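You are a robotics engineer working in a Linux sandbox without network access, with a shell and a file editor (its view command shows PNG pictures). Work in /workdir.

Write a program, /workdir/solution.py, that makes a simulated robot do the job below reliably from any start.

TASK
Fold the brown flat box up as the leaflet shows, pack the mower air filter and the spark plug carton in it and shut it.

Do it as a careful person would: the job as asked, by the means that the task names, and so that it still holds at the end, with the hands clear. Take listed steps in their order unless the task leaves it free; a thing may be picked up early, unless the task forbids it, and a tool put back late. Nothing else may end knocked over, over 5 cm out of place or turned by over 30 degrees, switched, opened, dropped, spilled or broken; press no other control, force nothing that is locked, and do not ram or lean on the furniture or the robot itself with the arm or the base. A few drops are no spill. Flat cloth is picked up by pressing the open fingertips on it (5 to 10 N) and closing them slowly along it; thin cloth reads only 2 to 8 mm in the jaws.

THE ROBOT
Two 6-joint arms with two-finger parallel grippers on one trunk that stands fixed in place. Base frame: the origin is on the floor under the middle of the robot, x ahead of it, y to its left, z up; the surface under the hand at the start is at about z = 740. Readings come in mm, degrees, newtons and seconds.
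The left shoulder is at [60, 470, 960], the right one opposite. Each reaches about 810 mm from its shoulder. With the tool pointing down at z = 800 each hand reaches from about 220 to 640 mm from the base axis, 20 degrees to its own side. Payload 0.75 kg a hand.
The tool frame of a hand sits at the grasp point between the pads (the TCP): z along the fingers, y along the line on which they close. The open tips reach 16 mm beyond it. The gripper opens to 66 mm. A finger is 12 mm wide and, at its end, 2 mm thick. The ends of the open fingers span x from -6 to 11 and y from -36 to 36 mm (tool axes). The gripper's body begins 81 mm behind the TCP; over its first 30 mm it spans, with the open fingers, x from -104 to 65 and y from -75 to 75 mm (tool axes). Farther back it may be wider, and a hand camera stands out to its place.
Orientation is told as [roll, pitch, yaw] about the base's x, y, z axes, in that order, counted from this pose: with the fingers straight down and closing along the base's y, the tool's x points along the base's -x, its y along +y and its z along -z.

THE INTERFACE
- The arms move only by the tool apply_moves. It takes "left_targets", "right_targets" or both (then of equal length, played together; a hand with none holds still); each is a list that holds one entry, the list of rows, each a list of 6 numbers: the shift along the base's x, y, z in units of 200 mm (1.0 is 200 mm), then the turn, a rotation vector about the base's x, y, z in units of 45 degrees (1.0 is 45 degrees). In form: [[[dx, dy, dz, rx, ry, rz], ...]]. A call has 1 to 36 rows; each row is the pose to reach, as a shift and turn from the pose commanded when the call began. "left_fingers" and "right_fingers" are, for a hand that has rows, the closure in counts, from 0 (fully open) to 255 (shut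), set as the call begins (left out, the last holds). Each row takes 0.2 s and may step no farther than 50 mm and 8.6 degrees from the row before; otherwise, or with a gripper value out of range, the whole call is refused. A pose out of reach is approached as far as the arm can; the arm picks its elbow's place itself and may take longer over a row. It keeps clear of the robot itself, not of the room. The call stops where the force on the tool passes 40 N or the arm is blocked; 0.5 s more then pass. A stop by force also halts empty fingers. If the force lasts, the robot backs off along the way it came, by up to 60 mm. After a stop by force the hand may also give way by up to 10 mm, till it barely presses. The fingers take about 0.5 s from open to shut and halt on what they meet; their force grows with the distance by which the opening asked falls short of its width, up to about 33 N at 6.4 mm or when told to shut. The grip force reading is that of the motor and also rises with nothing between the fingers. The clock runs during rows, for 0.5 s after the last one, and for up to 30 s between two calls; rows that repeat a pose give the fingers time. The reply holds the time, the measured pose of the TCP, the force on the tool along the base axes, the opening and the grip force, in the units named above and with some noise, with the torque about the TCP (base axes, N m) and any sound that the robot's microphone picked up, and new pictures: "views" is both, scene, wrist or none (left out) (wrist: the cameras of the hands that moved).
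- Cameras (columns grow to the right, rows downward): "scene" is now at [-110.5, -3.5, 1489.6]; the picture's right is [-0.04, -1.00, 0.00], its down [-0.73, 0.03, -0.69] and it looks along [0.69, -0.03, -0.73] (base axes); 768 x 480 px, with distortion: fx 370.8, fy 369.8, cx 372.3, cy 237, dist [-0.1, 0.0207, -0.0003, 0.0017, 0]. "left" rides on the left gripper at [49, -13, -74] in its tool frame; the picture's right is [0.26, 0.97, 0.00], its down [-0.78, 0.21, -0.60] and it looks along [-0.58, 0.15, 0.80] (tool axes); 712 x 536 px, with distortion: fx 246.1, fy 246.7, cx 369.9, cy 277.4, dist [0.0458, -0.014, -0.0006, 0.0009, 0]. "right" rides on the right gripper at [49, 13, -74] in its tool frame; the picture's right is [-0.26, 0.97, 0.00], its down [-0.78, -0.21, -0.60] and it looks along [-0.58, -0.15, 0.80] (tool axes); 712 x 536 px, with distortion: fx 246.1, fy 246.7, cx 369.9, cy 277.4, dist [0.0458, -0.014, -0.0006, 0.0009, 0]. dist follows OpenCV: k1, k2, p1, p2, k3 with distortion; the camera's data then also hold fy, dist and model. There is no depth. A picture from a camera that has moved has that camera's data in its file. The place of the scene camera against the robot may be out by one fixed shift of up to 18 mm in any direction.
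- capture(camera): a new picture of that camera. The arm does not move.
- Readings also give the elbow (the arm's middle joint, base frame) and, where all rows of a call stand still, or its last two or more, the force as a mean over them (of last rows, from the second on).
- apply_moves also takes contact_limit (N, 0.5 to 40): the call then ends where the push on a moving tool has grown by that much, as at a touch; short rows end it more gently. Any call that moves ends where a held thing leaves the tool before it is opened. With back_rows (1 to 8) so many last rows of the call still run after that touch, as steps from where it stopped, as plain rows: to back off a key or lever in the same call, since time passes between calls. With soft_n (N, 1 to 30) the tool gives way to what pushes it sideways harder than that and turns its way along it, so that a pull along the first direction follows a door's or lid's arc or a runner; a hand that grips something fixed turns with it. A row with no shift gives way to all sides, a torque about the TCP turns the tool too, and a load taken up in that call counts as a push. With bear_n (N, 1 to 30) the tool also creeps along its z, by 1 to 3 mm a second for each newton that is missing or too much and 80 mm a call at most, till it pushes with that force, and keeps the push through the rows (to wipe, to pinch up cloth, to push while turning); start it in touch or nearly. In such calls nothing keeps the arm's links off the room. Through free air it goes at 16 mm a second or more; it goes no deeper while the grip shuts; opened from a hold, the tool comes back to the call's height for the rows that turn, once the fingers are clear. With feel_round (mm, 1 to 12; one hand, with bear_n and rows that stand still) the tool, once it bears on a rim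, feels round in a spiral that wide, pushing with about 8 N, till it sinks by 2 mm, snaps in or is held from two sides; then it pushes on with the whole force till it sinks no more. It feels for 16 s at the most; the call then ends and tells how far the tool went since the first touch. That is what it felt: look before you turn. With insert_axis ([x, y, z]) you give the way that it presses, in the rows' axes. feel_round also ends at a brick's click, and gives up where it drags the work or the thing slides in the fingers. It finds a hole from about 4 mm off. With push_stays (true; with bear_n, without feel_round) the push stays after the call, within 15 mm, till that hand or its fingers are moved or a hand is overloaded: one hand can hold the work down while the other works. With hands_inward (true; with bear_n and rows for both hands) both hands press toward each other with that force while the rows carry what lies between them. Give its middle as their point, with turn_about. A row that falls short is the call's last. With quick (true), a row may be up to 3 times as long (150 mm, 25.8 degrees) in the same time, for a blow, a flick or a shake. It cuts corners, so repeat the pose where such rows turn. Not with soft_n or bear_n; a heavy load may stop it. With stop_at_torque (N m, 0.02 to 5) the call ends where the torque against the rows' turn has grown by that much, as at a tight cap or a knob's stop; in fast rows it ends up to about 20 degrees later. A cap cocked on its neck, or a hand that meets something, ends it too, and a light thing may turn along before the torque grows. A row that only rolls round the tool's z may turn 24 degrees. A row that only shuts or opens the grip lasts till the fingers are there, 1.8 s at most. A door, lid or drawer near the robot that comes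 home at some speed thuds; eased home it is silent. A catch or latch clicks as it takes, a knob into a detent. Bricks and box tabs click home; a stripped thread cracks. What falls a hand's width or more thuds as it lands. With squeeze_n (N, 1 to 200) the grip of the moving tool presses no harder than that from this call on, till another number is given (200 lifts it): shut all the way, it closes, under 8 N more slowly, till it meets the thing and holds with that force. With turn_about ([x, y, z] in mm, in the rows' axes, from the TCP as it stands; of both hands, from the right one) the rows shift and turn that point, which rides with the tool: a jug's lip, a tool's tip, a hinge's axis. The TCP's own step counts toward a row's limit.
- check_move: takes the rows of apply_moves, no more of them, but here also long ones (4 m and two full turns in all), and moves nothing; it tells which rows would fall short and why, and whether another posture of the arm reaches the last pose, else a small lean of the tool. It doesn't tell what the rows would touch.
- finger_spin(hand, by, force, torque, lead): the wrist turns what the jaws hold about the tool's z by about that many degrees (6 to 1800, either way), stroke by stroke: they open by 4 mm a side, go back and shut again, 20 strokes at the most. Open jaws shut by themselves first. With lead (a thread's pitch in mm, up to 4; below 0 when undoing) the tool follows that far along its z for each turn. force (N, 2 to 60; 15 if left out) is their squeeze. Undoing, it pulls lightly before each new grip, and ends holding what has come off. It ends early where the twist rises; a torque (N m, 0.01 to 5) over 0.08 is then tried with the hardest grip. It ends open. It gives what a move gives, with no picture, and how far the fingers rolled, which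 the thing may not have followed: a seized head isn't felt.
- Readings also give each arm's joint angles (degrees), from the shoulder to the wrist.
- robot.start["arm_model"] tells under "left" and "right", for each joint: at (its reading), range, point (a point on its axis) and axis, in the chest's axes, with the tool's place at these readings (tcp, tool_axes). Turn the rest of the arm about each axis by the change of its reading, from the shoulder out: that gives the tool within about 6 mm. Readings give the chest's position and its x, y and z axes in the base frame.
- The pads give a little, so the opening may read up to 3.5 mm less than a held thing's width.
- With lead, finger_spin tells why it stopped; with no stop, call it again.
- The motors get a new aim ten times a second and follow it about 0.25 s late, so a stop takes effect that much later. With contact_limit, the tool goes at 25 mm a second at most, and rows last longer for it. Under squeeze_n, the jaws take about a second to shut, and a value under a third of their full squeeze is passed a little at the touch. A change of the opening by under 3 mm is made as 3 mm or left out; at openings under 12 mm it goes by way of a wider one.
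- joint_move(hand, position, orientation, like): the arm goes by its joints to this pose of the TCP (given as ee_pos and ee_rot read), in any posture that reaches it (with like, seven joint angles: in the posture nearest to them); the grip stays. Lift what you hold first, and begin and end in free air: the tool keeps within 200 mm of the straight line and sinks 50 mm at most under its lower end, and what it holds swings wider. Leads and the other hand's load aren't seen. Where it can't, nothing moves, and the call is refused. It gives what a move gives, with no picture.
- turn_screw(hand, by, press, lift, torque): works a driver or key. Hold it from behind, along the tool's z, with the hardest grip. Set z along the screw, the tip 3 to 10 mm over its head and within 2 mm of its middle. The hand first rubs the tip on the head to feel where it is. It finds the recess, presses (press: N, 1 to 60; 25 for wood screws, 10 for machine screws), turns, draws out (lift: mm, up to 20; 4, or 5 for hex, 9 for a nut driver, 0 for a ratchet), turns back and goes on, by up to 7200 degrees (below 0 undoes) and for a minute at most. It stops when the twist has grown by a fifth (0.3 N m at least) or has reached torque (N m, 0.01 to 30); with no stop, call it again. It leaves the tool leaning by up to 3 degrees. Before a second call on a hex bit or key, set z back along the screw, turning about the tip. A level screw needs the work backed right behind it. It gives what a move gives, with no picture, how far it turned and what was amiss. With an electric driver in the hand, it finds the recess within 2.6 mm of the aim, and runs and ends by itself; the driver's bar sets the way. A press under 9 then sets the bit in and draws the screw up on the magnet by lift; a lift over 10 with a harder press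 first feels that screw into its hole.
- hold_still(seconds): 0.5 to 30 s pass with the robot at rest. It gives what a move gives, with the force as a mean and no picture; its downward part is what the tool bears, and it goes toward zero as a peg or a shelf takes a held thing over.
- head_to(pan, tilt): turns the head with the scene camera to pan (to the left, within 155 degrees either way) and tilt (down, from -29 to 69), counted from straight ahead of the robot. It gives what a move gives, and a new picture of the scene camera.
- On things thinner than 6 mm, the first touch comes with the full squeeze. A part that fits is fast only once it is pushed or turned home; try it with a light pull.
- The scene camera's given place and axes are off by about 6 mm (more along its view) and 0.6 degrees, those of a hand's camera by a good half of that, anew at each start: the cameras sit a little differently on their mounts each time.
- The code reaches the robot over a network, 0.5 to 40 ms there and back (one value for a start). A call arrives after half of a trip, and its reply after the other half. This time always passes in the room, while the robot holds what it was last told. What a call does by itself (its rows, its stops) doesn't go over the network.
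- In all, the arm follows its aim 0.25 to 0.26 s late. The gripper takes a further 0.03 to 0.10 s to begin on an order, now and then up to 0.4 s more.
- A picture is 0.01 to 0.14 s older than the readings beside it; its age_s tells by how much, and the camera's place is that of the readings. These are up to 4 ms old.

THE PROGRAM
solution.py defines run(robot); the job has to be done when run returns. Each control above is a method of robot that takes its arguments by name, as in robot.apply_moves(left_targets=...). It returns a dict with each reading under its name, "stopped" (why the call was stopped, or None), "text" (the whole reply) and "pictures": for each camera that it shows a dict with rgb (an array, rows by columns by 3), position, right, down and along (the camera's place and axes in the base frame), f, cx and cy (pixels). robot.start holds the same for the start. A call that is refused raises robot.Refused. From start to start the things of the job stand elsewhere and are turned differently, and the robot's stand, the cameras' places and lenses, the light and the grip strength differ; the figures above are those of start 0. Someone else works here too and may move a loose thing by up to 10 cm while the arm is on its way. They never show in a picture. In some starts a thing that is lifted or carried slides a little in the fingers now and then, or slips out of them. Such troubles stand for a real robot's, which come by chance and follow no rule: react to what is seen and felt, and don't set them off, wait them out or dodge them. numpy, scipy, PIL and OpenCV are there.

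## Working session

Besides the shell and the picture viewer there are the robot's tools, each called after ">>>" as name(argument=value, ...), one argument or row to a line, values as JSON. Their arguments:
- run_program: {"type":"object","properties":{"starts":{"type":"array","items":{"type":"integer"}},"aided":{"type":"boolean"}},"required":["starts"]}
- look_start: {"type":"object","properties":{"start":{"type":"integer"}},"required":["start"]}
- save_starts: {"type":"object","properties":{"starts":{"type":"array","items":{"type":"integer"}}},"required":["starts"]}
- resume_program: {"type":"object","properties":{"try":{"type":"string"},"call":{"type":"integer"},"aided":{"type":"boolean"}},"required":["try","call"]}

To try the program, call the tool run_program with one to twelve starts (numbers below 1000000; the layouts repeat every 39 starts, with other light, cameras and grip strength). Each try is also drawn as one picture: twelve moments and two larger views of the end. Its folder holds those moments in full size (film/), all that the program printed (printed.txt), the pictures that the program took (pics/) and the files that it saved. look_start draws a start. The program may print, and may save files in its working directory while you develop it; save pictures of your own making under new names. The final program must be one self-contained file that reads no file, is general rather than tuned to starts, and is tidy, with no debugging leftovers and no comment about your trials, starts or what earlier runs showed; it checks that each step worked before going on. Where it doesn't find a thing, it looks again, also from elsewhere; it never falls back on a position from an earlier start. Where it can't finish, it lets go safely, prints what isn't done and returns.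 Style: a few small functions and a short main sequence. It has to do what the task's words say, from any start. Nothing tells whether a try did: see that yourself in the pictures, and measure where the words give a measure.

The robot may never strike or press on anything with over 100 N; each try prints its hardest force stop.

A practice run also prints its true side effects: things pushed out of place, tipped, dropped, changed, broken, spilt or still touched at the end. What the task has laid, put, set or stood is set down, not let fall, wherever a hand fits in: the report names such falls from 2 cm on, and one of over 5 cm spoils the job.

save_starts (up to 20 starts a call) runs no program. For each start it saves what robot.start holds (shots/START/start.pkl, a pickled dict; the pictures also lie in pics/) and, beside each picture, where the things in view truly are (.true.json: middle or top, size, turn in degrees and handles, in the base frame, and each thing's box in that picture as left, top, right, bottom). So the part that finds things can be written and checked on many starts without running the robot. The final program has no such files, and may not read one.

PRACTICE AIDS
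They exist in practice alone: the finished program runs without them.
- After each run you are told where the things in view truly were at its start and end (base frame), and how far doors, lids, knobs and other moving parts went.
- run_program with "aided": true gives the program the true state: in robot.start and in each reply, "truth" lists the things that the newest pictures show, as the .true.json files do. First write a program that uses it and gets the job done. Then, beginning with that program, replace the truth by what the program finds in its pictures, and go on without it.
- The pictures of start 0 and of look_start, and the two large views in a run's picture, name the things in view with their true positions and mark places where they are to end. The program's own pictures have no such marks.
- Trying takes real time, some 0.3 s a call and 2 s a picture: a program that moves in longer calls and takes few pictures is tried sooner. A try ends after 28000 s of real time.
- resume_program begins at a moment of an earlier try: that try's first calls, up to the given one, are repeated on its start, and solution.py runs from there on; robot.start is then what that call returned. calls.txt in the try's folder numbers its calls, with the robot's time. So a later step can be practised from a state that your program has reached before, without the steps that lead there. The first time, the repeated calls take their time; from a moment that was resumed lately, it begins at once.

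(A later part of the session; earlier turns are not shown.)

```bash
cd /workdir && wc -l src/*.py && cat src/a_base.py src/b_vis.py
```

```text
  231 src/a_base.py
  329 src/b_vis.py
  238 src/c_mot.py
   80 src/d_cal.py
  177 src/e_items.py
  187 src/f_fold.py
   91 src/g_front.py
  123 src/h_lid.py
   30 src/i_main.py
 1486 total
"""Folds the flat mailer box, packs the air filter and the spark plug carton in it and shuts it.

The box is followed with a model of its panels that is fitted to the pictures. The same fit calibrates the arms,
whose readings are some degrees off. Lengths are in mm, angles in degrees and forces in newtons.
"""
import itertools
import re
from collections import namedtuple

import cv2
import numpy as np
from scipy.ndimage import gaussian_filter1d
from scipy.optimize import least_squares, minimize
from scipy.spatial.transform import Rotation

TABLE = 740.0
CARD = 3.0
X, Y, Z = np.eye(3)
inv = np.linalg.inv


class Trouble(Exception):
    """A step did not work and cannot be mended."""


# ---------------------------------------------------------------- geometry

def sind(degrees):
    return np.sin(np.radians(degrees))


def cosd(degrees):
    return np.cos(np.radians(degrees))


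def turn(axis, degrees):
    """Rotation matrix about an axis."""
    return from_rotvec(unit(axis) * degrees)


def pose(rotation=np.eye(3), position=(0, 0, 0)):
    frame = np.eye(4)
    frame[:3, :3], frame[:3, 3] = rotation, position
    return frame


def about(point, axis, degrees):
    """The motion that turns about an axis through a point."""
    rotation = turn(axis, degrees)
    return pose(rotation, point - rotation @ point)


def apply(frame, points):
    return np.asarray(points, float) @ frame[:3, :3].T + frame[:3, 3]


def unit(vector):
    vector = np.asarray(vector, float)
    return vector / np.linalg.norm(vector, axis=-1, keepdims=True)


def rotvec(rotation):
    return Rotation.from_matrix(rotation).as_rotvec(degrees=True)


def from_rotvec(degrees):
    return cv2.Rodrigues(np.radians(np.asarray(degrees, float)))[0]


def between(a, b, share):
    """The pose that lies this share of the way from a to b."""
    rotation = from_rotvec(rotvec(b[:3, :3] @ a[:3, :3].T) * share) @ a[:3, :3]
    return pose(rotation, a[:3, 3] + (b[:3, 3] - a[:3, 3]) * share)


def gap(a, b):
    """Distance and angle between two poses."""
    return np.linalg.norm(a[:3, 3] - b[:3, 3]), np.linalg.norm(rotvec(b[:3, :3] @ a[:3, :3].T))


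def shifted(frame, shift):
    return pose(position=shift) @ frame


def on_table(x, y, yaw):
    return pose(turn(Z, yaw), [x, y, TABLE])


def tool_frame(pointing, jaw):
    """The tool's turn with the fingers along `pointing` and its y as near to `jaw` as can be."""
    z = unit(pointing)
    y = unit(jaw - z * (z @ jaw))
    return pose(np.array([np.cross(y, z), y, z]).T)


def placed(frame, local, point):
    """The pose, turned as `frame`, that puts a point of the tool on a place."""
    return pose(frame[:3, :3], np.asarray(point, float) - frame[:3, :3] @ local)


# ---------------------------------------------------------------- the arms' kinematics

UPPER_ARM, UPPER_BEND, FOREARM, HAND = 305.9, 11.3, 300.0, 199.7
JOINT_LOW = np.array([-175.0, -104, 15, -175, -105, -175])
JOINT_HIGH = np.array([175.0, 70, 178, 175, 126, 175])
SIDE = {'left': 1, 'right': -1}
TOOL_DOWN = np.diag([-1.0, 1.0, -1.0])
PAD = np.array([3.8, 0, 16])  # the middle of the shut fingers' end, in the tool's frame
HAND_CORNERS = np.array([*itertools.product((-28, 28), (-75, 75), (-81, -111)),
                         *itertools.product((65,), (-26, 26), (-70, -100)),
                         *itertools.product((-104,), (-23, 23), (-95, -160))], float)
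TRUNK = 180.0  # the robot lets no part of a hand come nearer than this x


def shoulder(hand):
    return np.array([60.0, 470.0 * SIDE[hand], 960.0])


def chain(hand, q):
    """Tool pose, and a point and the axis of each joint, at the joint angles q."""
    s = SIDE[hand]
    r1 = turn(Z, -s * q[0])
    elbow = shoulder(hand) + r1 @ turn(Y, q[1] + UPPER_BEND) @ Z * UPPER_ARM
    r3 = r1 @ turn(Y, q[1] + q[2] - 90)
    wrist = elbow + r3 @ X * FOREARM
    r5 = r3 @ turn(X, -s * q[3]) @ turn(Y, q[4])
    r6 = r5 @ turn(X, -s * q[5])
    tool = pose(r6 @ turn(Y, 90), wrist + r6 @ X * HAND)
    points = np.array([shoulder(hand), shoulder(hand), elbow, wrist, wrist, wrist])
    axes = np.array([-s * Z, r1 @ Y, r1 @ Y, -s * r3 @ X, r5 @ Y, -s * r6 @ X])
    return tool, points, axes


def forward(hand, q):
    return chain(hand, q)[0]


def inverse(hand, tool, like=None):
    """Joint angles (elbow up) that reach a tool pose, nearest to `like`; None if it is too far."""
    s = SIDE[hand]
    arm = tool[:3, 3] - tool[:3, 2] * HAND - shoulder(hand)
    reach = np.linalg.norm(arm)
    if reach > UPPER_ARM + FOREARM - 0.01:
        return None
    q1 = -s * np.degrees(np.arctan2(arm[1], arm[0]))
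    inner = np.degrees(np.arccos((UPPER_ARM ** 2 + FOREARM ** 2 - reach ** 2) / (2 * UPPER_ARM * FOREARM)))
    lift = np.degrees(np.arcsin(FOREARM * np.sin(np.radians(inner)) / reach))
    q2 = np.degrees(np.arccos(arm[2] / reach)) - lift - UPPER_BEND
    q3 = 180 - inner + UPPER_BEND
    rest = (turn(Z, -s * q1) @ turn(Y, q2 + q3 - 90)).T @ tool[:3, :3] @ turn(Y, -90)
    q5 = np.degrees(np.arccos(np.clip(rest[0, 0], -1, 1)))
    q4 = -s * np.degrees(np.arctan2(rest[1, 0], -rest[2, 0]))
    q6 = -s * np.degrees(np.arctan2(rest[0, 1], rest[0, 2]))
    options = [np.array([q1, q2, q3, q4, q5, q6]),
               np.array([q1, q2, q3, q4 - 180 * np.sign(q4), -q5, q6 - 180 * np.sign(q6)])]
    if like is None:
        return options[0]
    for q in options:
        q[[3, 5]] += 360 * np.round((like[[3, 5]] - q[[3, 5]]) / 360)
    return min(options, key=lambda q: np.abs(q - like).sum())


def read_pose(reply, hand):
    rotation = Rotation.from_euler('xyz', reply[hand + '_ee_rot'], degrees=True).as_matrix()
    return pose(rotation @ TOOL_DOWN, reply[hand + '_ee_pos'])


def read_joints(reply, hand):
    """The joint readings, refined by the tool's pose, which is read more finely."""
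    rough = np.delete(np.array(reply[hand + '_joint angles'], float), 2)
    fine = inverse(hand, read_pose(reply, hand), rough)
    return rough if fine is None else fine


# ---------------------------------------------------------------- the box

def mirrored(half):
    return half + [(-x, y) for x, y in reversed(half)]


def box_panels():
    """name: (parent, point on the crease, crease axis, outline) in the flat box's frame: the origin is under
< truncated lines 237-329 >
... a plan of a level plane over the table, and the base x, y of each of its cells."""
        grid = np.stack(np.meshgrid(np.arange(60, 800, cell), np.arange(-520, 700, cell), indexing='ij'), -1)
        return self.colours(self.pixels(camera, np.dstack([grid, np.full(grid.shape[:2], height)]))), grid


def warmth(rgb):
    """Above zero on brown card, below zero on the blue table."""
    return (rgb[..., 0] - rgb[..., 2]) / (rgb.sum(-1) + 30)


def is_card(rgb):
    return rgb[..., 0] - rgb[..., 2] > np.clip(0.06 * rgb.sum(-1), 15, 32)


def is_table(rgb):
    return (warmth(rgb) < -0.02) & (rgb.sum(-1) > 110)


def inside(outline, points):
    """Which points lie inside a polygon."""
    a, b = outline, np.roll(outline, -1, 0)
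    x, y = points[:, :1], points[:, 1:2]
    crossing = (a[:, 1] > y) != (b[:, 1] > y)
    cut = a[:, 0] + (y - a[:, 1]) * (b[:, 0] - a[:, 0]) / (b[:, 1] - a[:, 1] + 1e-12)
    return (crossing & (x < cut)).sum(1) % 2 == 1


def first_hits(frames, eye, points):
    """For the rays from the eye through the points: the first panel met (-1: none) and how far past the point."""
    nearest, panel = np.full(len(points), np.inf), np.full(len(points), -1)
    lengths = np.linalg.norm(points - eye, axis=1)
    for index, (name, (_, _, _, outline)) in enumerate(PANELS.items()):
        back = inv(frames[name])
        origin = apply(back, eye)
        rays = apply(back, points) - origin
        for level in (0.0, CARD):
            share = (level - origin[2]) / (rays[:, 2] + 1e-12)
            past = (share - 1) * lengths
            hit = (share > 0) & (past < nearest) & inside(outline, origin[:2] + rays[:, :2] * share[:, None])
            nearest[hit], panel[hit] = past[hit], index
    return panel, nearest


def edge_samples(spacing=5.0):
    """Points along all panels' edges in the flat box: panel index, point, outward normal."""
    owners, points, normals = [], [], []
    for index, (_, _, _, outline) in enumerate(PANELS.values()):
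        for a, b in zip(outline, np.roll(outline, -1, 0)):
            count = int(np.linalg.norm(b - a) / spacing)
            along = unit(b - a)
            for share in (np.arange(count) + 0.5) / max(count, 1):
                owners.append(index)
                points.append([*(a + (b - a) * share), CARD / 2])
                normals.append([along[1], -along[0], 0])
    return np.array(owners), np.array(points), np.array(normals)


EDGE_OWNER, EDGE_POINT, EDGE_NORMAL = edge_samples()
Edges = namedtuple('Edges', 'owners flat pixels normals outer')


def folded(owners, flat, folds):
    """Where points of the flat box's panels lie when it is folded."""
    frames = panel_frames(folds)
    stack = np.array([frames[name] for name in PANELS])[owners]
    return np.einsum('nij,nj->ni', stack[:, :3, :3], flat) + stack[:, :3, 3]


def visible_edges(view, camera, folds):
    """The edge points that a camera (pose in the box's frame) sees: their panel, their place on the flat box,
    their pixel, their outward direction in the picture, and whether they belong to the box's outline."""
    points, eye, frames = folded(EDGE_OWNER, EDGE_POINT, folds), camera[:3, 3], panel_frames(folds)
    outward, face = (folded(EDGE_OWNER, EDGE_POINT + step, folds) - points for step in (EDGE_NORMAL, Z))
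    along = np.cross(face, outward)
    across = unit(np.cross(along, points - eye))
    across *= np.sign((across * outward).sum(1, keepdims=True))
    lift = np.sign((across * face).sum(1, keepdims=True)) * CARD / 2
    points = points + face * lift
    pixels, depth = view.pixels(camera, points), (points - eye) @ camera[:3, 2:3]
    normals = unit((view.pixels(camera, points + along) - pixels)[:, ::-1] * [1, -1] + 1e-9)
    normals *= np.sign(((view.pixels(camera, points + across) - pixels) * normals).sum(1, keepdims=True))
    margin = across * np.maximum(2.0, 2.5 * depth / view.matrix[0, 0])
    front, _ = first_hits(frames, eye, points - margin)
    behind, past = first_hits(frames, eye, points + margin)
    height, width = view.rgb.shape[:2]
    good = ((depth[:, 0] > 25) & (pixels > 3).all(1) & (pixels < [width - 4, height - 4]).all(1)
            & (front == EDGE_OWNER) & (behind != EDGE_OWNER) & (past > -2))
    return Edges(*(part[good] for part in (EDGE_OWNER, EDGE_POINT + Z * lift, pixels, normals, behind < 0)))


def peak(slope, best):
    """Sub-pixel place of each row's maximum near the column `best`."""
    rows, best = np.arange(len(best)), np.clip(best, 1, slope.shape[1] - 2)
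    low, top, high = slope[rows, best - 1], slope[rows, best], slope[rows, best + 1]
    return best + np.clip(0.5 * (high - low) / np.maximum(2 * top - low - high, 1e-3), -1, 1)


def find_outline(view, edges, reach):
    """How many pixels along each normal the card ends and the table begins (nan where that is not seen)."""
    offsets = np.arange(-reach - 5, reach + 6.0)
    rgb = view.profiles(edges.pixels, edges.normals, offsets)
    signal = rgb[..., 0] - rgb[..., 2]
    slope = signal[:, 4:-6] - signal[:, 6:-4]
    likely = is_card(rgb[:, 2:-8]) & is_table(rgb[:, 8:-2]) & (rgb[:, 10:].sum(-1) > 110)
    score = np.where(likely, slope / (1 + (offsets[5:-5] / reach) ** 2), 0)
    return np.where(score.max(1) > 4, peak(slope, score.argmax(1)) - reach, np.nan)


def support(view, edges, reach=0):
    """For each edge point and each pixel that it may lie off along its normal, up to `reach`:
    up to 1 where the picture shows an edge, -1 where it contradicts."""
    rgb = view.profiles(edges.pixels, edges.normals, np.arange(-reach - 3, reach + 4))
    warm, light, card, table = warmth(rgb), np.log(rgb.sum(-1) + 30), is_card(rgb), is_table(rgb)
    wrong = table[:, :-6] | np.where(edges.outer[:, None], card[:, 6:], table[:, 6:])
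    step = np.abs(light[:, 2:-4] - light[:, 4:-2]) + 3 * np.abs(warm[:, 2:-4] - warm[:, 4:-2])
    return np.where(wrong, -1, np.tanh(step / 0.3) * (card[:, :-6] | card[:, 2:-4]))


def search_box(view, camera, folds, cell=4.0, half=105):
    """Rough x, y and turn of a box that is folded like this, wherever it is in a picture; None if it is not there."""
    rgb, grid = view.plan(camera, TABLE + CARD, cell)
    evidence = np.pad((is_card(rgb) & (rgb.sum(-1) > 150)).astype(np.float32) - is_table(rgb), half)
    frames, eye, best = panel_frames(folds), camera[:3, 3] - [370, 120, TABLE], (0.4, None)
    for yaw in range(-180, 180, 3):
        shape = np.zeros((2 * half + 1,) * 2, np.uint8)
        for name, (_, _, _, outline) in PANELS.items():
            rays = apply(pose(turn(Z, yaw)) @ frames[name], np.pad(outline, ((0, 0), (0, 1)))) - eye
            corners = (eye - rays * eye[2] / rays[:, 2:])[:, 1::-1] / cell + half
            cv2.fillPoly(shape, [np.round(corners).astype(np.int32)], 1)
        stencil = 2.0 * shape - cv2.dilate(shape, np.ones((7, 7), np.uint8))
        score = cv2.matchTemplate(evidence, stencil.astype(np.float32), cv2.TM_CCORR) / shape.sum()
        if score.max() > best[0]:
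            best = (score.max(), [*grid[np.unravel_index(score.argmax(), score.shape)], yaw])
    return best[1]


def finger_outline():
    """Points on the open fingertips' outline in the tool's frame, with the outline's direction and outer side."""
    points = []
    for s in (1, -1):
        points += [([x, s * 33, 16], X, Z) for x in np.linspace(0.8, 6.8, 6)]
        for d in np.linspace(4, 28, 9):
            points.append(([-1.2 - 0.18 * d, s * 33, 16 - d], [-0.18, 0, -1], -X))
            points.append(([8.85 + 0.2 * d, s * (34 + 0.42 * d), 16 - d], [0.2, s * 0.42, -1], X + s * Y))
    return np.array(points, float).transpose(1, 0, 2)


def mount_shift(view):
    """How far a hand's camera sits from its nominal mount, from where it sees the open fingertips; None if unclear."""
    points, along, outward = finger_outline()
    mount, shift = inv(read_pose(view.reply, view.name)) @ view.pose, np.zeros(3)

    def pixels(shift, extra=0):
        return view.pixels(mount, points + extra - shift)

    for reach in (22, 14, 8, 4, 4):
        start = pixels(shift)
        normals = unit((pixels(shift, along) - start)[:, ::-1] * [1, -1])
        normals *= np.sign(((pixels(shift, outward) - start) * normals).sum(1, keepdims=True))
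        light = view.profiles(start, normals, np.arange(-reach - 1, reach + 2)).sum(-1)
        slope = light[:, 2:] - light[:, :-2]
        best = (slope / (light[:, 1:-1] + 100)).argmax(1)
        target = start + normals * (peak(slope, best) - reach)[:, None]
        fit = least_squares(lambda x: np.r_[((pixels(x) - target) * normals).sum(1), x / 6], shift, loss='soft_l1')
        shift = fit.x
    return shift if np.median(np.abs(fit.fun)) < 1.3 else None


class Belief:
    """A Kalman filter over what is only roughly known: the joints' zero errors, the cameras' mounts,
    the box's place on the table and the angles of its creases."""

    SURE = 1e-3
    SPREAD = {'left joints': [1.2] * 3 + [3.0] * 3, 'left mount': [3.0] * 3 + [0.25] * 3,
              'right joints': [1.2] * 3 + [3.0] * 3, 'right mount': [3.0] * 3 + [0.25] * 3,
              'scene mount': [12.0] * 3 + [0.6] * 3, 'jitter': [0.6] * 3 + [0.15] * 3, 'box': [20.0, 20.0, 4.0],
              **dict.fromkeys(CREASES, [SURE])}

    def __init__(self):
        ends = np.cumsum([len(spread) for spread in self.SPREAD.values()])
        self.at = {key: np.arange(end - len(spread), end) for (key, spread), end in zip(self.SPREAD.items(), ends)}
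        self.forget()

    def forget(self):
        self.cov = np.diag(np.concatenate(list(self.SPREAD.values())) ** 2)
        self.x = np.zeros(len(self.cov))

    def __getitem__(self, key):
        values = self.x[self.at[key]]
        return values[0] if len(values) == 1 else values

    def expect(self, key, value, spread):
        """Replaces what is known about a quantity."""
        at = self.at[key]
        self.x[at] = value
        self.cov[at, :] = self.cov[:, at] = 0
        self.cov[at, at] = np.square(spread)

    def loosen(self, key, spread):
        self.cov[self.at[key], self.at[key]] += np.square(spread)

    def box(self, x=None):
        return on_table(*(self.x if x is None else x)[self.at['box']])

    def folds(self, x=None):
        return {name: (self.x if x is None else x)[self.at[name][0]] for name in CREASES}

    def panel(self, name):
        """The motion from a panel's place in the flat box to its place in the room."""
        return self.box() @ panel_frames(self.folds())[name]

    def camera(self, view, x=None):
        """The true pose of the camera that took a picture."""
        x, name = self.x if x is None else x, view.name
        error = x[self.at[name + ' mount']] + x[self.at['jitter']] * (name != 'scene')
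        error = pose(from_rotvec(error[3:]), error[:3])
        if name == 'scene':
            return view.pose @ error
        joints = read_joints(view.reply, name) + x[self.at[name + ' joints']]
        return forward(name, joints) @ error @ inv(read_pose(view.reply, name)) @ view.pose

    def edges(self, view, x):
        return visible_edges(view, inv(self.box(x)) @ self.camera(view, x), self.folds(x))

    def slopes(self, view, x, edges, which):
        """How many pixels the edges move along their normals with some entries of the state x."""
        slopes = np.zeros((len(edges.pixels), len(x)))
        for i in which:
            near = x + np.eye(len(x))[i] * 0.01
            points = folded(edges.owners, edges.flat, self.folds(near))
            pixels = view.pixels(inv(self.box(near)) @ self.camera(view, near), points)
            slopes[:, i] = ((pixels - edges.pixels) * edges.normals).sum(1) / 0.01
        return slopes

    def suits(self, views):
        """Whether the pictures show the box as it is believed to be."""
        scores = np.concatenate([support(view, self.edges(view, self.x)) for view in views])
        return (scores > 0.4).sum() > max(50, 4 * (scores < 0).sum())

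    def votes(self, view, x, shifts):
        """The support that a picture gives to the state x with the box moved by each of the shifts."""
        edges = self.edges(view, x)
        slopes = self.slopes(view, x, edges, self.at['box'])[:, self.at['box']]
        scores = gaussian_filter1d(support(view, edges, 60), 0.6 if view.name == 'scene' else 1.2)
        columns = np.clip(shifts @ slopes.T + 60.5, 0, 120).astype(int)
        return scores[np.arange(len(scores)), columns].sum(1)

    def scan(self, views, choices, step, count):
        """Tries the given angles on some creases, with the box moved and turned by up to `count` steps each way,
        and expects what suits the pictures best."""
        shifts = np.array(list(itertools.product(range(-count, count + 1), repeat=3))) * [step, step, step / 4]
        which, tried = [self.at[name][0] for name in choices], []
        for angles in itertools.product(*choices.values()):
            x = self.x.copy()
            x[which] = angles
            merit = sum(self.votes(view, x, shifts) for view in views) - 0.2 * np.linalg.norm(shifts, axis=1)
            tried.append((merit.max() - 0.04 * np.abs(x - self.x).sum(), angles, shifts[merit.argmax()]))
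        _, angles, shift = max(tried, key=lambda trial: trial[0])
        self.expect('box', self['box'] + shift, [1.5, 1.5, 0.5])
        for name, angle in zip(choices, angles):
            self.expect(name, angle, 2.5)

    def measure(self, view, x, reach):
        """For the outline's points that a picture shows within `reach` mm of where the state x puts them:
        how many pixels off they are, how that changes with the state, and the reach in pixels."""
        edges = self.edges(view, x)
        distance = np.linalg.norm(self.box(x)[:3, 3] - self.camera(view, x)[:3, 3])
        reach = max(2, round(reach * view.matrix[0, 0] / distance))
        offsets = find_outline(view, edges, reach)
        slopes = self.slopes(view, x, edges, np.flatnonzero(np.diag(self.cov) > 2 * self.SURE ** 2))
        found = edges.outer & ~np.isnan(offsets)
        return offsets[found], slopes[found], np.full(found.sum(), reach)

    def update(self, views, reaches):
        """Fits the box's outline to pictures, looking ever less far for it."""
        self.expect('jitter', 0.0, self.SPREAD['jitter'])
        prior, x = inv(self.cov), self.x.copy()
        for reach in reaches:
            offsets, slopes, spans = map(np.concatenate, zip(*(self.measure(view, x, reach) for view in views)))
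            step = np.zeros(len(x))
            for scale in spans / np.arange(1, 6)[:, None]:
                weight = 1 / (1 + ((offsets - slopes @ step) / scale) ** 2) ** 2 / (scale + 1) ** 2
                information = prior + slopes.T @ (slopes * weight[:, None])
                step = np.linalg.solve(information, slopes.T @ (weight * offsets) + prior @ (self.x - x))
            x = x + step
        self.x, self.cov = x, inv(information)
```

```bash
cd /workdir && cat src/c_mot.py src/d_cal.py
```

```text
# ---------------------------------------------------------------- moving

COMPLIANCE = np.array([0.37, 0.2, 0.22, 0.6, 0.4, 0.6])  # degrees that each joint gives for 1 N m
CLEAR = TABLE + 110  # a height for the fingertips that clears the box while its lid lies flat
OVERVIEW = TABLE + 170  # a height for the fingertips from which the hand's camera sees the box well


def joint_torques(hand, joints, force, point=(0, 0, 0), torque=(0, 0, 0)):
    """The torque (N m) on each joint from a force at a point of the tool, and from a torque on it."""
    tool, points, axes = chain(hand, joints)
    return np.cross(axes, apply(tool, point) - points) @ force / 1000 + axes @ torque


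def gravity(hand, joints):
    """Roughly the torque (N m) that the arm's weight puts on each joint."""
    tool, points, axes = chain(hand, joints)
    masses = ((0.8, (points[0] + points[2]) / 2, 1), (0.9, (points[2] + points[3]) / 2, 2),
              (0.9, apply(tool, [-10, 0, -110]), 5))
    return np.array([sum(mass * np.cross(centre - points[j], -Z) @ axes[j] / 102
                         for mass, centre, last in masses if j <= last) for j in range(6)])


def jacobian(hand, joints):
    """The tool's shift (base axes) and turn (its own axes) for one degree of each joint."""
    tool, points, axes = chain(hand, joints)
    return np.vstack([np.radians(np.cross(axes, tool[:3, 3] - points)).T, (axes @ tool[:3, :3]).T])


def tip(opening, finger):
    """The end of one finger (-1 or 1) in the tool's frame."""
    return PAD + Y * finger * (opening / 2 + 2)


def raised(tool, height=CLEAR):
    return shifted(tool, Z * max(0.0, height - apply(tool, PAD)[2]))


def home(hand):
    return pose(TOOL_DOWN, [340, 400 * SIDE[hand], 1000])


def bearing(force):
    """The options of a move that keeps pressing straight down."""
    return dict(press=force, bear_n=force, push_stays=True, insert_axis=[0, 0, -1])


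def sample(start, waypoints, speed):
    """Poses, one for each row, along straight lines through the waypoints at `speed` mm a row, easing in at the end."""
    corners = [start, *waypoints]
    lengths = [max(d / speed, a / min(5.5, speed * 0.5), 1e-6) for d, a in map(gap, corners, corners[1:])]
    marks = np.r_[0, np.cumsum(lengths)]
    easing = [d / speed for d in (1.5, 5, 12, 24) if d / speed < min(1.6, marks[-1] * 0.8) and speed > 3]
    steady = marks[-1] - max(easing, default=0)
    times = np.r_[np.linspace(0, steady, int(np.ceil(steady)) + 1)[1:], marks[-1] - np.array([0, *easing][-2::-1])]
    legs = np.clip(np.searchsorted(marks, times) - 1, 0, len(lengths) - 1)
    return [between(corners[i], corners[i + 1], (t - marks[i]) / lengths[i]) for i, t in zip(legs, times)]


class Arm:
    """One arm. Its joints come to rest off their command, by a bias, a sag under the arm's weight and a play from
    friction. A Kalman filter learns these, and the error of `aim`, the commanded pose; the rows make up for them."""

    def __init__(self, hand, belief, reply):
        self.hand, self.belief, self.contact, self.carrying = hand, belief, PAD, False
        self.lag = np.array([[-0.1, 0, 0, 0, -0.1, 0], [0, 0.2, 0.06, 0.6, 0.3, 0], [0.15, 1.0, 0.45, 0.2, 0.2, 0.2]])
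        self.cov = np.diag(np.r_[[0.1, 0.3, 0.3, 0.1, 0.1, 0.1], [0, 0.05, 0.08, 0.2, 0.2, 0],
                                 [0.05, 0.2, 0.15, 0.07, 0.07, 0.07], np.zeros(6)] ** 2)
        self.read(reply)
        self.restart()

    def read(self, reply):
        hand = self.hand
        self.joints, self.opening = read_joints(reply, hand), reply[hand + '_grip_width']
        self.strain = joint_torques(hand, self.joints, reply[hand + '_contact_force'], torque=reply[hand + '_torque'])

    def restart(self):
        """At the start and after a stop, the command is known only from where the arm stands and how it strains."""
        self.wanted, self.way, self.travel, self.press = self.joints, np.zeros(6), np.zeros(6), 0.0
        behind = (self.lag * self.causes(self.joints)).sum(0) + COMPLIANCE * self.strain
        self.aim = forward(self.hand, self.joints - behind)
        self.cov[18:, :] = self.cov[:, 18:] = 0
        self.cov[18:, 18:] = np.diag([2.5, 2.5, 3, 0.5, 0.5, 0.3]) ** 2

    def causes(self, joints):
        return np.array([np.ones(6), gravity(self.hand, joints), -self.way * max(0.45, 1 - self.press / 30)])

    def tool(self):
        """Where the tool truly is."""
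        return forward(self.hand, self.joints + self.belief[self.hand + ' joints'])

    def goal(self):
        """Where the tool was last asked to be."""
        return forward(self.hand, self.wanted + self.belief[self.hand + ' joints'])

    def reading(self, tool, like=None, margin=3.0):
        """The joint readings at a true tool pose; None if it is out of the joints' range."""
        zero = self.belief[self.hand + ' joints']
        joints = inverse(self.hand, tool, None if like is None else like + zero)
        if joints is not None and (JOINT_LOW + margin < joints - zero).all() and (joints - zero < JOINT_HIGH - margin).all():
            return joints - zero
        return None

    def room(self, tool):
        """How far the robot reckons the hand to be from its trunk at this pose."""
        return apply(forward(self.hand, self.reading(tool)), HAND_CORNERS)[:, 0].min() - TRUNK

    def reaches(self, *tools):
        """Whether the arm can take all these poses with room to spare and its wrist bent."""
        return all((joints := self.reading(tool, margin=12)) is not None and joints[4] > 20 and self.room(tool) > 8
                   for tool in tools)

    def nearest_x(self, y):
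        """How near to the trunk the hand can work on the table when it is upright and its jaws close along x."""
        return 274 - self.room(placed(tool_frame(-Z, X), PAD, [260, y, TABLE]))

    def course(self, waypoints, speed):
        """The joint readings, one for each row, along a path of true tool poses."""
        course = [self.wanted]
        for tool in sample(self.goal(), waypoints, speed):
            joints = self.reading(tool, course[-1])
            if joints is None or np.abs(joints - course[-1]).max() > 30:
                raise Trouble(f'the {self.hand} arm cannot follow its path at {tool[:3, 3].round()}')
            course.append(joints)
        return course[1:]

    def rows(self, course, press):
        """The rows for a course of joint readings, while the point `contact` bears down with `press` newtons."""
        start, rows = self.aim, []
        for joints in course:
            step = joints - self.wanted
            self.travel = np.where(step * self.travel >= 0, self.travel + step, step)
            self.way = np.clip(self.way + step / 0.12, -1, 1)
            self.cov[range(6), range(6)] += np.array([1, 6, 6, 2, 3, 2]) ** 2 * 1e-4 * min(np.abs(step[:5]).max(), 3)
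            self.wanted = joints
            self.press += np.clip(press - self.press, -8, 5)
            give = COMPLIANCE * joint_torques(self.hand, joints, -Z * self.press, self.contact)
            aim = forward(self.hand, joints + give - (self.lag * self.causes(joints)).sum(0))
            distance, angle = gap(self.aim, aim)
            self.aim = between(self.aim, aim, 1 / max(1, distance / 49, angle / 8.4))
            rows.append([*(self.aim[:3, 3] - start[:3, 3]) / 200, *rotvec(self.aim[:3, :3] @ start[:3, :3].T) / 45])
        return rows

    def learn(self):
        """After a move through free air: learns from the joints that moved how far they trail."""
        moved = (np.abs(self.way) == 1) & (np.abs(self.travel) > 0.2)
        sent, causes = inverse(self.hand, self.aim, self.joints), self.causes(self.joints)
        if sent is None or not moved.any():
            return
        slopes = np.hstack([*map(np.diag, causes), np.linalg.pinv(jacobian(self.hand, sent))])[moved]
        surprise = (self.joints - sent - (self.lag * causes).sum(0))[moved]
        gain = self.cov @ slopes.T @ inv(slopes @ self.cov @ slopes.T + np.eye(moved.sum()) * 0.07 ** 2)
        change = gain @ surprise
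        self.cov -= gain @ slopes @ self.cov
        self.lag += change[:18].reshape(3, 6)
        self.lag[2] = np.clip(self.lag[2], 0.05, 2.0)
        self.aim = shifted(self.aim @ pose(from_rotvec(change[21:])), change[18:21])


class Rig:
    """The robot with what is known about it and about the box."""

    def __init__(self, robot):
        self.robot, self.reply, self.belief, self.clicks = robot, robot.start, Belief(), 0
        self.arms = {hand: Arm(hand, self.belief, robot.start) for hand in SIDE}
        self.left, self.right = self.arms.values()

    def take(self, reply):
        self.reply = reply
        self.clicks += str(reply.get('heard')).count('click')
        for arm in self.arms.values():
            arm.read(reply)

    def view(self, camera):
        return View(camera, {**self.reply, **self.robot.capture(camera=camera)})

    def wait(self, seconds):
        self.take(self.robot.hold_still(seconds=seconds))

    def play(self, hand, course, fingers=None, free=True, press=0.0, **options):
        """Plays a course of joint readings. Returns False if it was stopped."""
        arm, slips = self.arms[hand], 0
        course = course + course[-1:] * max(1, int(abs(press - arm.press) / 5) + 2 - len(course))
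        if fingers is not None:
            options[hand + '_fingers'] = int(round(255 * (1 - fingers / 66)))
        while course:
            self.take(self.robot.apply_moves(**{hand + '_targets': [arm.rows(course[:36], press)]}, **options))
            stop, played = self.reply['stopped'] or '', 36
            if stop or 'out of reach' in self.reply['text']:
                arm.restart()
                row = re.search(r'row (\d+).*left the tool', stop)
                if not row or arm.carrying or slips > 2:
                    return False
                played, slips, arm.press = max(int(row[1]) - 1, 0), slips + 1, press  # card slid off a finger
            course = course[played:]
        if free and not press:
            arm.learn()
        return True

    def move(self, hand, *waypoints, speed=28.0, settle=None, **options):
        """Moves the tool through true poses; with `settle`, goes on until it is that near to the last one."""
        arm = self.arms[hand]
        course = arm.course(waypoints, speed)
        done = self.play(hand, course, **options)
        for _ in range(4 if done and settle else 0):
            if gap(arm.tool(), arm.goal())[0] < settle:
                break
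            arm.wanted = arm.joints
            self.play(hand, course[-1:])
        return done

    def swing(self, hand, tool, *onward, **options):
        """Goes to a pose in free air by turning each joint evenly, never below its lower end; then straight on."""
        start, end = self.arms[hand].wanted + self.belief[hand + ' joints'], inverse(hand, tool)
        if end is None:
            raise Trouble(f'the {hand} arm cannot reach {tool[:3, 3].round()}')
        path = [forward(hand, start + (end - start) * share) for share in np.linspace(0, 1, 11)]
        floor = min(apply(path[0], PAD)[2], apply(tool, PAD)[2])
        return self.move(hand, *[raised(step, floor) for step in path[1:]], *onward, **options)

    def park(self, *hands):
        for hand in hands:
            if gap(self.arms[hand].goal(), home(hand))[0] > 20:
                self.swing(hand, home(hand))

    def bear(self, hand, tool, contact, force, opening):
        """Sets a point of the tool down on what lies under it at this pose, and bears on it."""
        self.arms[hand].contact = contact
        self.swing(hand, raised(tool), shifted(tool, Z * 30), fingers=opening)
        self.move(hand, shifted(tool, Z * 6), settle=2.0)
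        self.move(hand, tool, speed=3, free=False)
        self.move(hand, tool, press=force)

    def lift_off(self, hand, height=45.0):
        """Ends a press by going straight up."""
        self.move(hand, shifted(self.arms[hand].goal(), Z * height), speed=10, free=False)
        self.arms[hand].restart()


# ---------------------------------------------------------------- finding the box and getting to know the arms

def survey_pose(rig, hand, lean, swing, roll):
    """A tool pose from which the hand's camera sees the flat box, leaning less where the wrist would be straight."""
    middle = apply(rig.belief.box(), [0, 20 + 50 * SIDE[hand], 0])
    heading = unit((middle - shoulder(hand)) * [1, 1, 0])
    across = np.cross(Z, heading)
    pointing = turn(heading, swing * SIDE[hand]) @ turn(across, -lean) @ -Z
    frame = tool_frame(pointing, turn(Z, roll * SIDE[hand]) @ across)
    sight = frame[:3, :3] @ unit([-0.25, 0, 1])
    place = middle - sight * 130 / -sight[2]
    place[0] = np.clip(place[0], 290 + 120 * pointing[0], 440)
    while (joints := inverse(hand, shifted(frame, place))) is None or joints[2] < 40:
        place = place + unit((shoulder(hand) - place) * [0.3, 1, 0]) * 10
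    if lean > 0 and (joints[4] < 28 or abs(joints[3]) > 80):
        return survey_pose(rig, hand, lean - 5, swing, roll)
    return shifted(frame, place)


def calibrate(rig, hand):
    """Learns an arm's zero errors and its camera's mount from pictures of the flat box."""
    shift = mount_shift(rig.view(hand))
    if shift is not None:
        rig.belief.expect(hand + ' mount', [*shift, 0, 0, 0], [0.7, 0.7, 1.0, 0.25, 0.25, 0.25])
    suited = 0
    for count, angles in enumerate(((10, 0, 20), (45, 25, -50), (20, -25, 70), (35, 0, 0), (0, 15, -20))):
        rig.swing(hand, survey_pose(rig, hand, *angles))
        views = [rig.view(hand)]
        rig.belief.update(views, (38, 24, 12, 6, 3, 3) if count < 3 else (12, 6, 3, 3))
        suited += rig.belief.suits(views)
    rig.park(hand)
    return suited >= 3


def survey(rig):
    """Finds the flat box and learns the arms' and cameras' errors from it. It must lie still all the while."""
    belief = rig.belief
    rig.park(*SIDE)
    for pan, tilt in ((3, 54), (3, 52), (15, 54), (-10, 48)):
        belief.forget()
        view = View('scene', rig.robot.head_to(pan=pan, tilt=tilt))
        place = search_box(view, view.pose, {})
        if place is None:
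            continue
        belief.expect('box', place, [20, 20, 4])
        belief.update([view], (28, 18, 12, 7, 7))
        if all(calibrate(rig, hand) and belief.suits([rig.view('scene')]) for hand in SIDE):
            for key in ('left joints', 'left mount', 'right joints', 'right mount'):
                belief.expect(key, belief[key], belief.SURE)
            return
    raise Trouble('the flat box is not found')


def refit(belief, views, choices):
    """Fits the box to pictures, choosing among the given angles for some creases; says whether the result suits."""
    belief.scan(views, choices, 3.5, 7)
    belief.scan(views, {name: belief[name] + np.arange(-5, 6, 2.5) for name in choices}, 1.5, 4)
    belief.update(views, (4, 3, 3))
    return belief.suits(views)


def watch(rig, hand=None, choices=None):
    """Follows the box with the scene camera and a hand's camera. If it is not where it was, searches the table."""
    belief, choices = rig.belief, choices or {}
    known = belief.x.copy(), belief.cov.copy()
    for attempt in range(3):
        views = [rig.view(camera) for camera in ('scene', hand) if camera]
        for search in (False, True):
            belief.x, belief.cov = (part.copy() for part in known)
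            if search:
                place = search_box(views[0], belief.camera(views[0]), belief.folds())
                belief.expect('box', belief['box'] if place is None else place, [8, 8, 3])
            if refit(belief, views, choices):
                return
        belief.x, belief.cov = (part.copy() for part in known)
        if hand:
            rig.move(hand, between(rig.arms[hand].goal(), home(hand), 0.4 + 0.6 * attempt))
    raise Trouble('the box is not found again')
```

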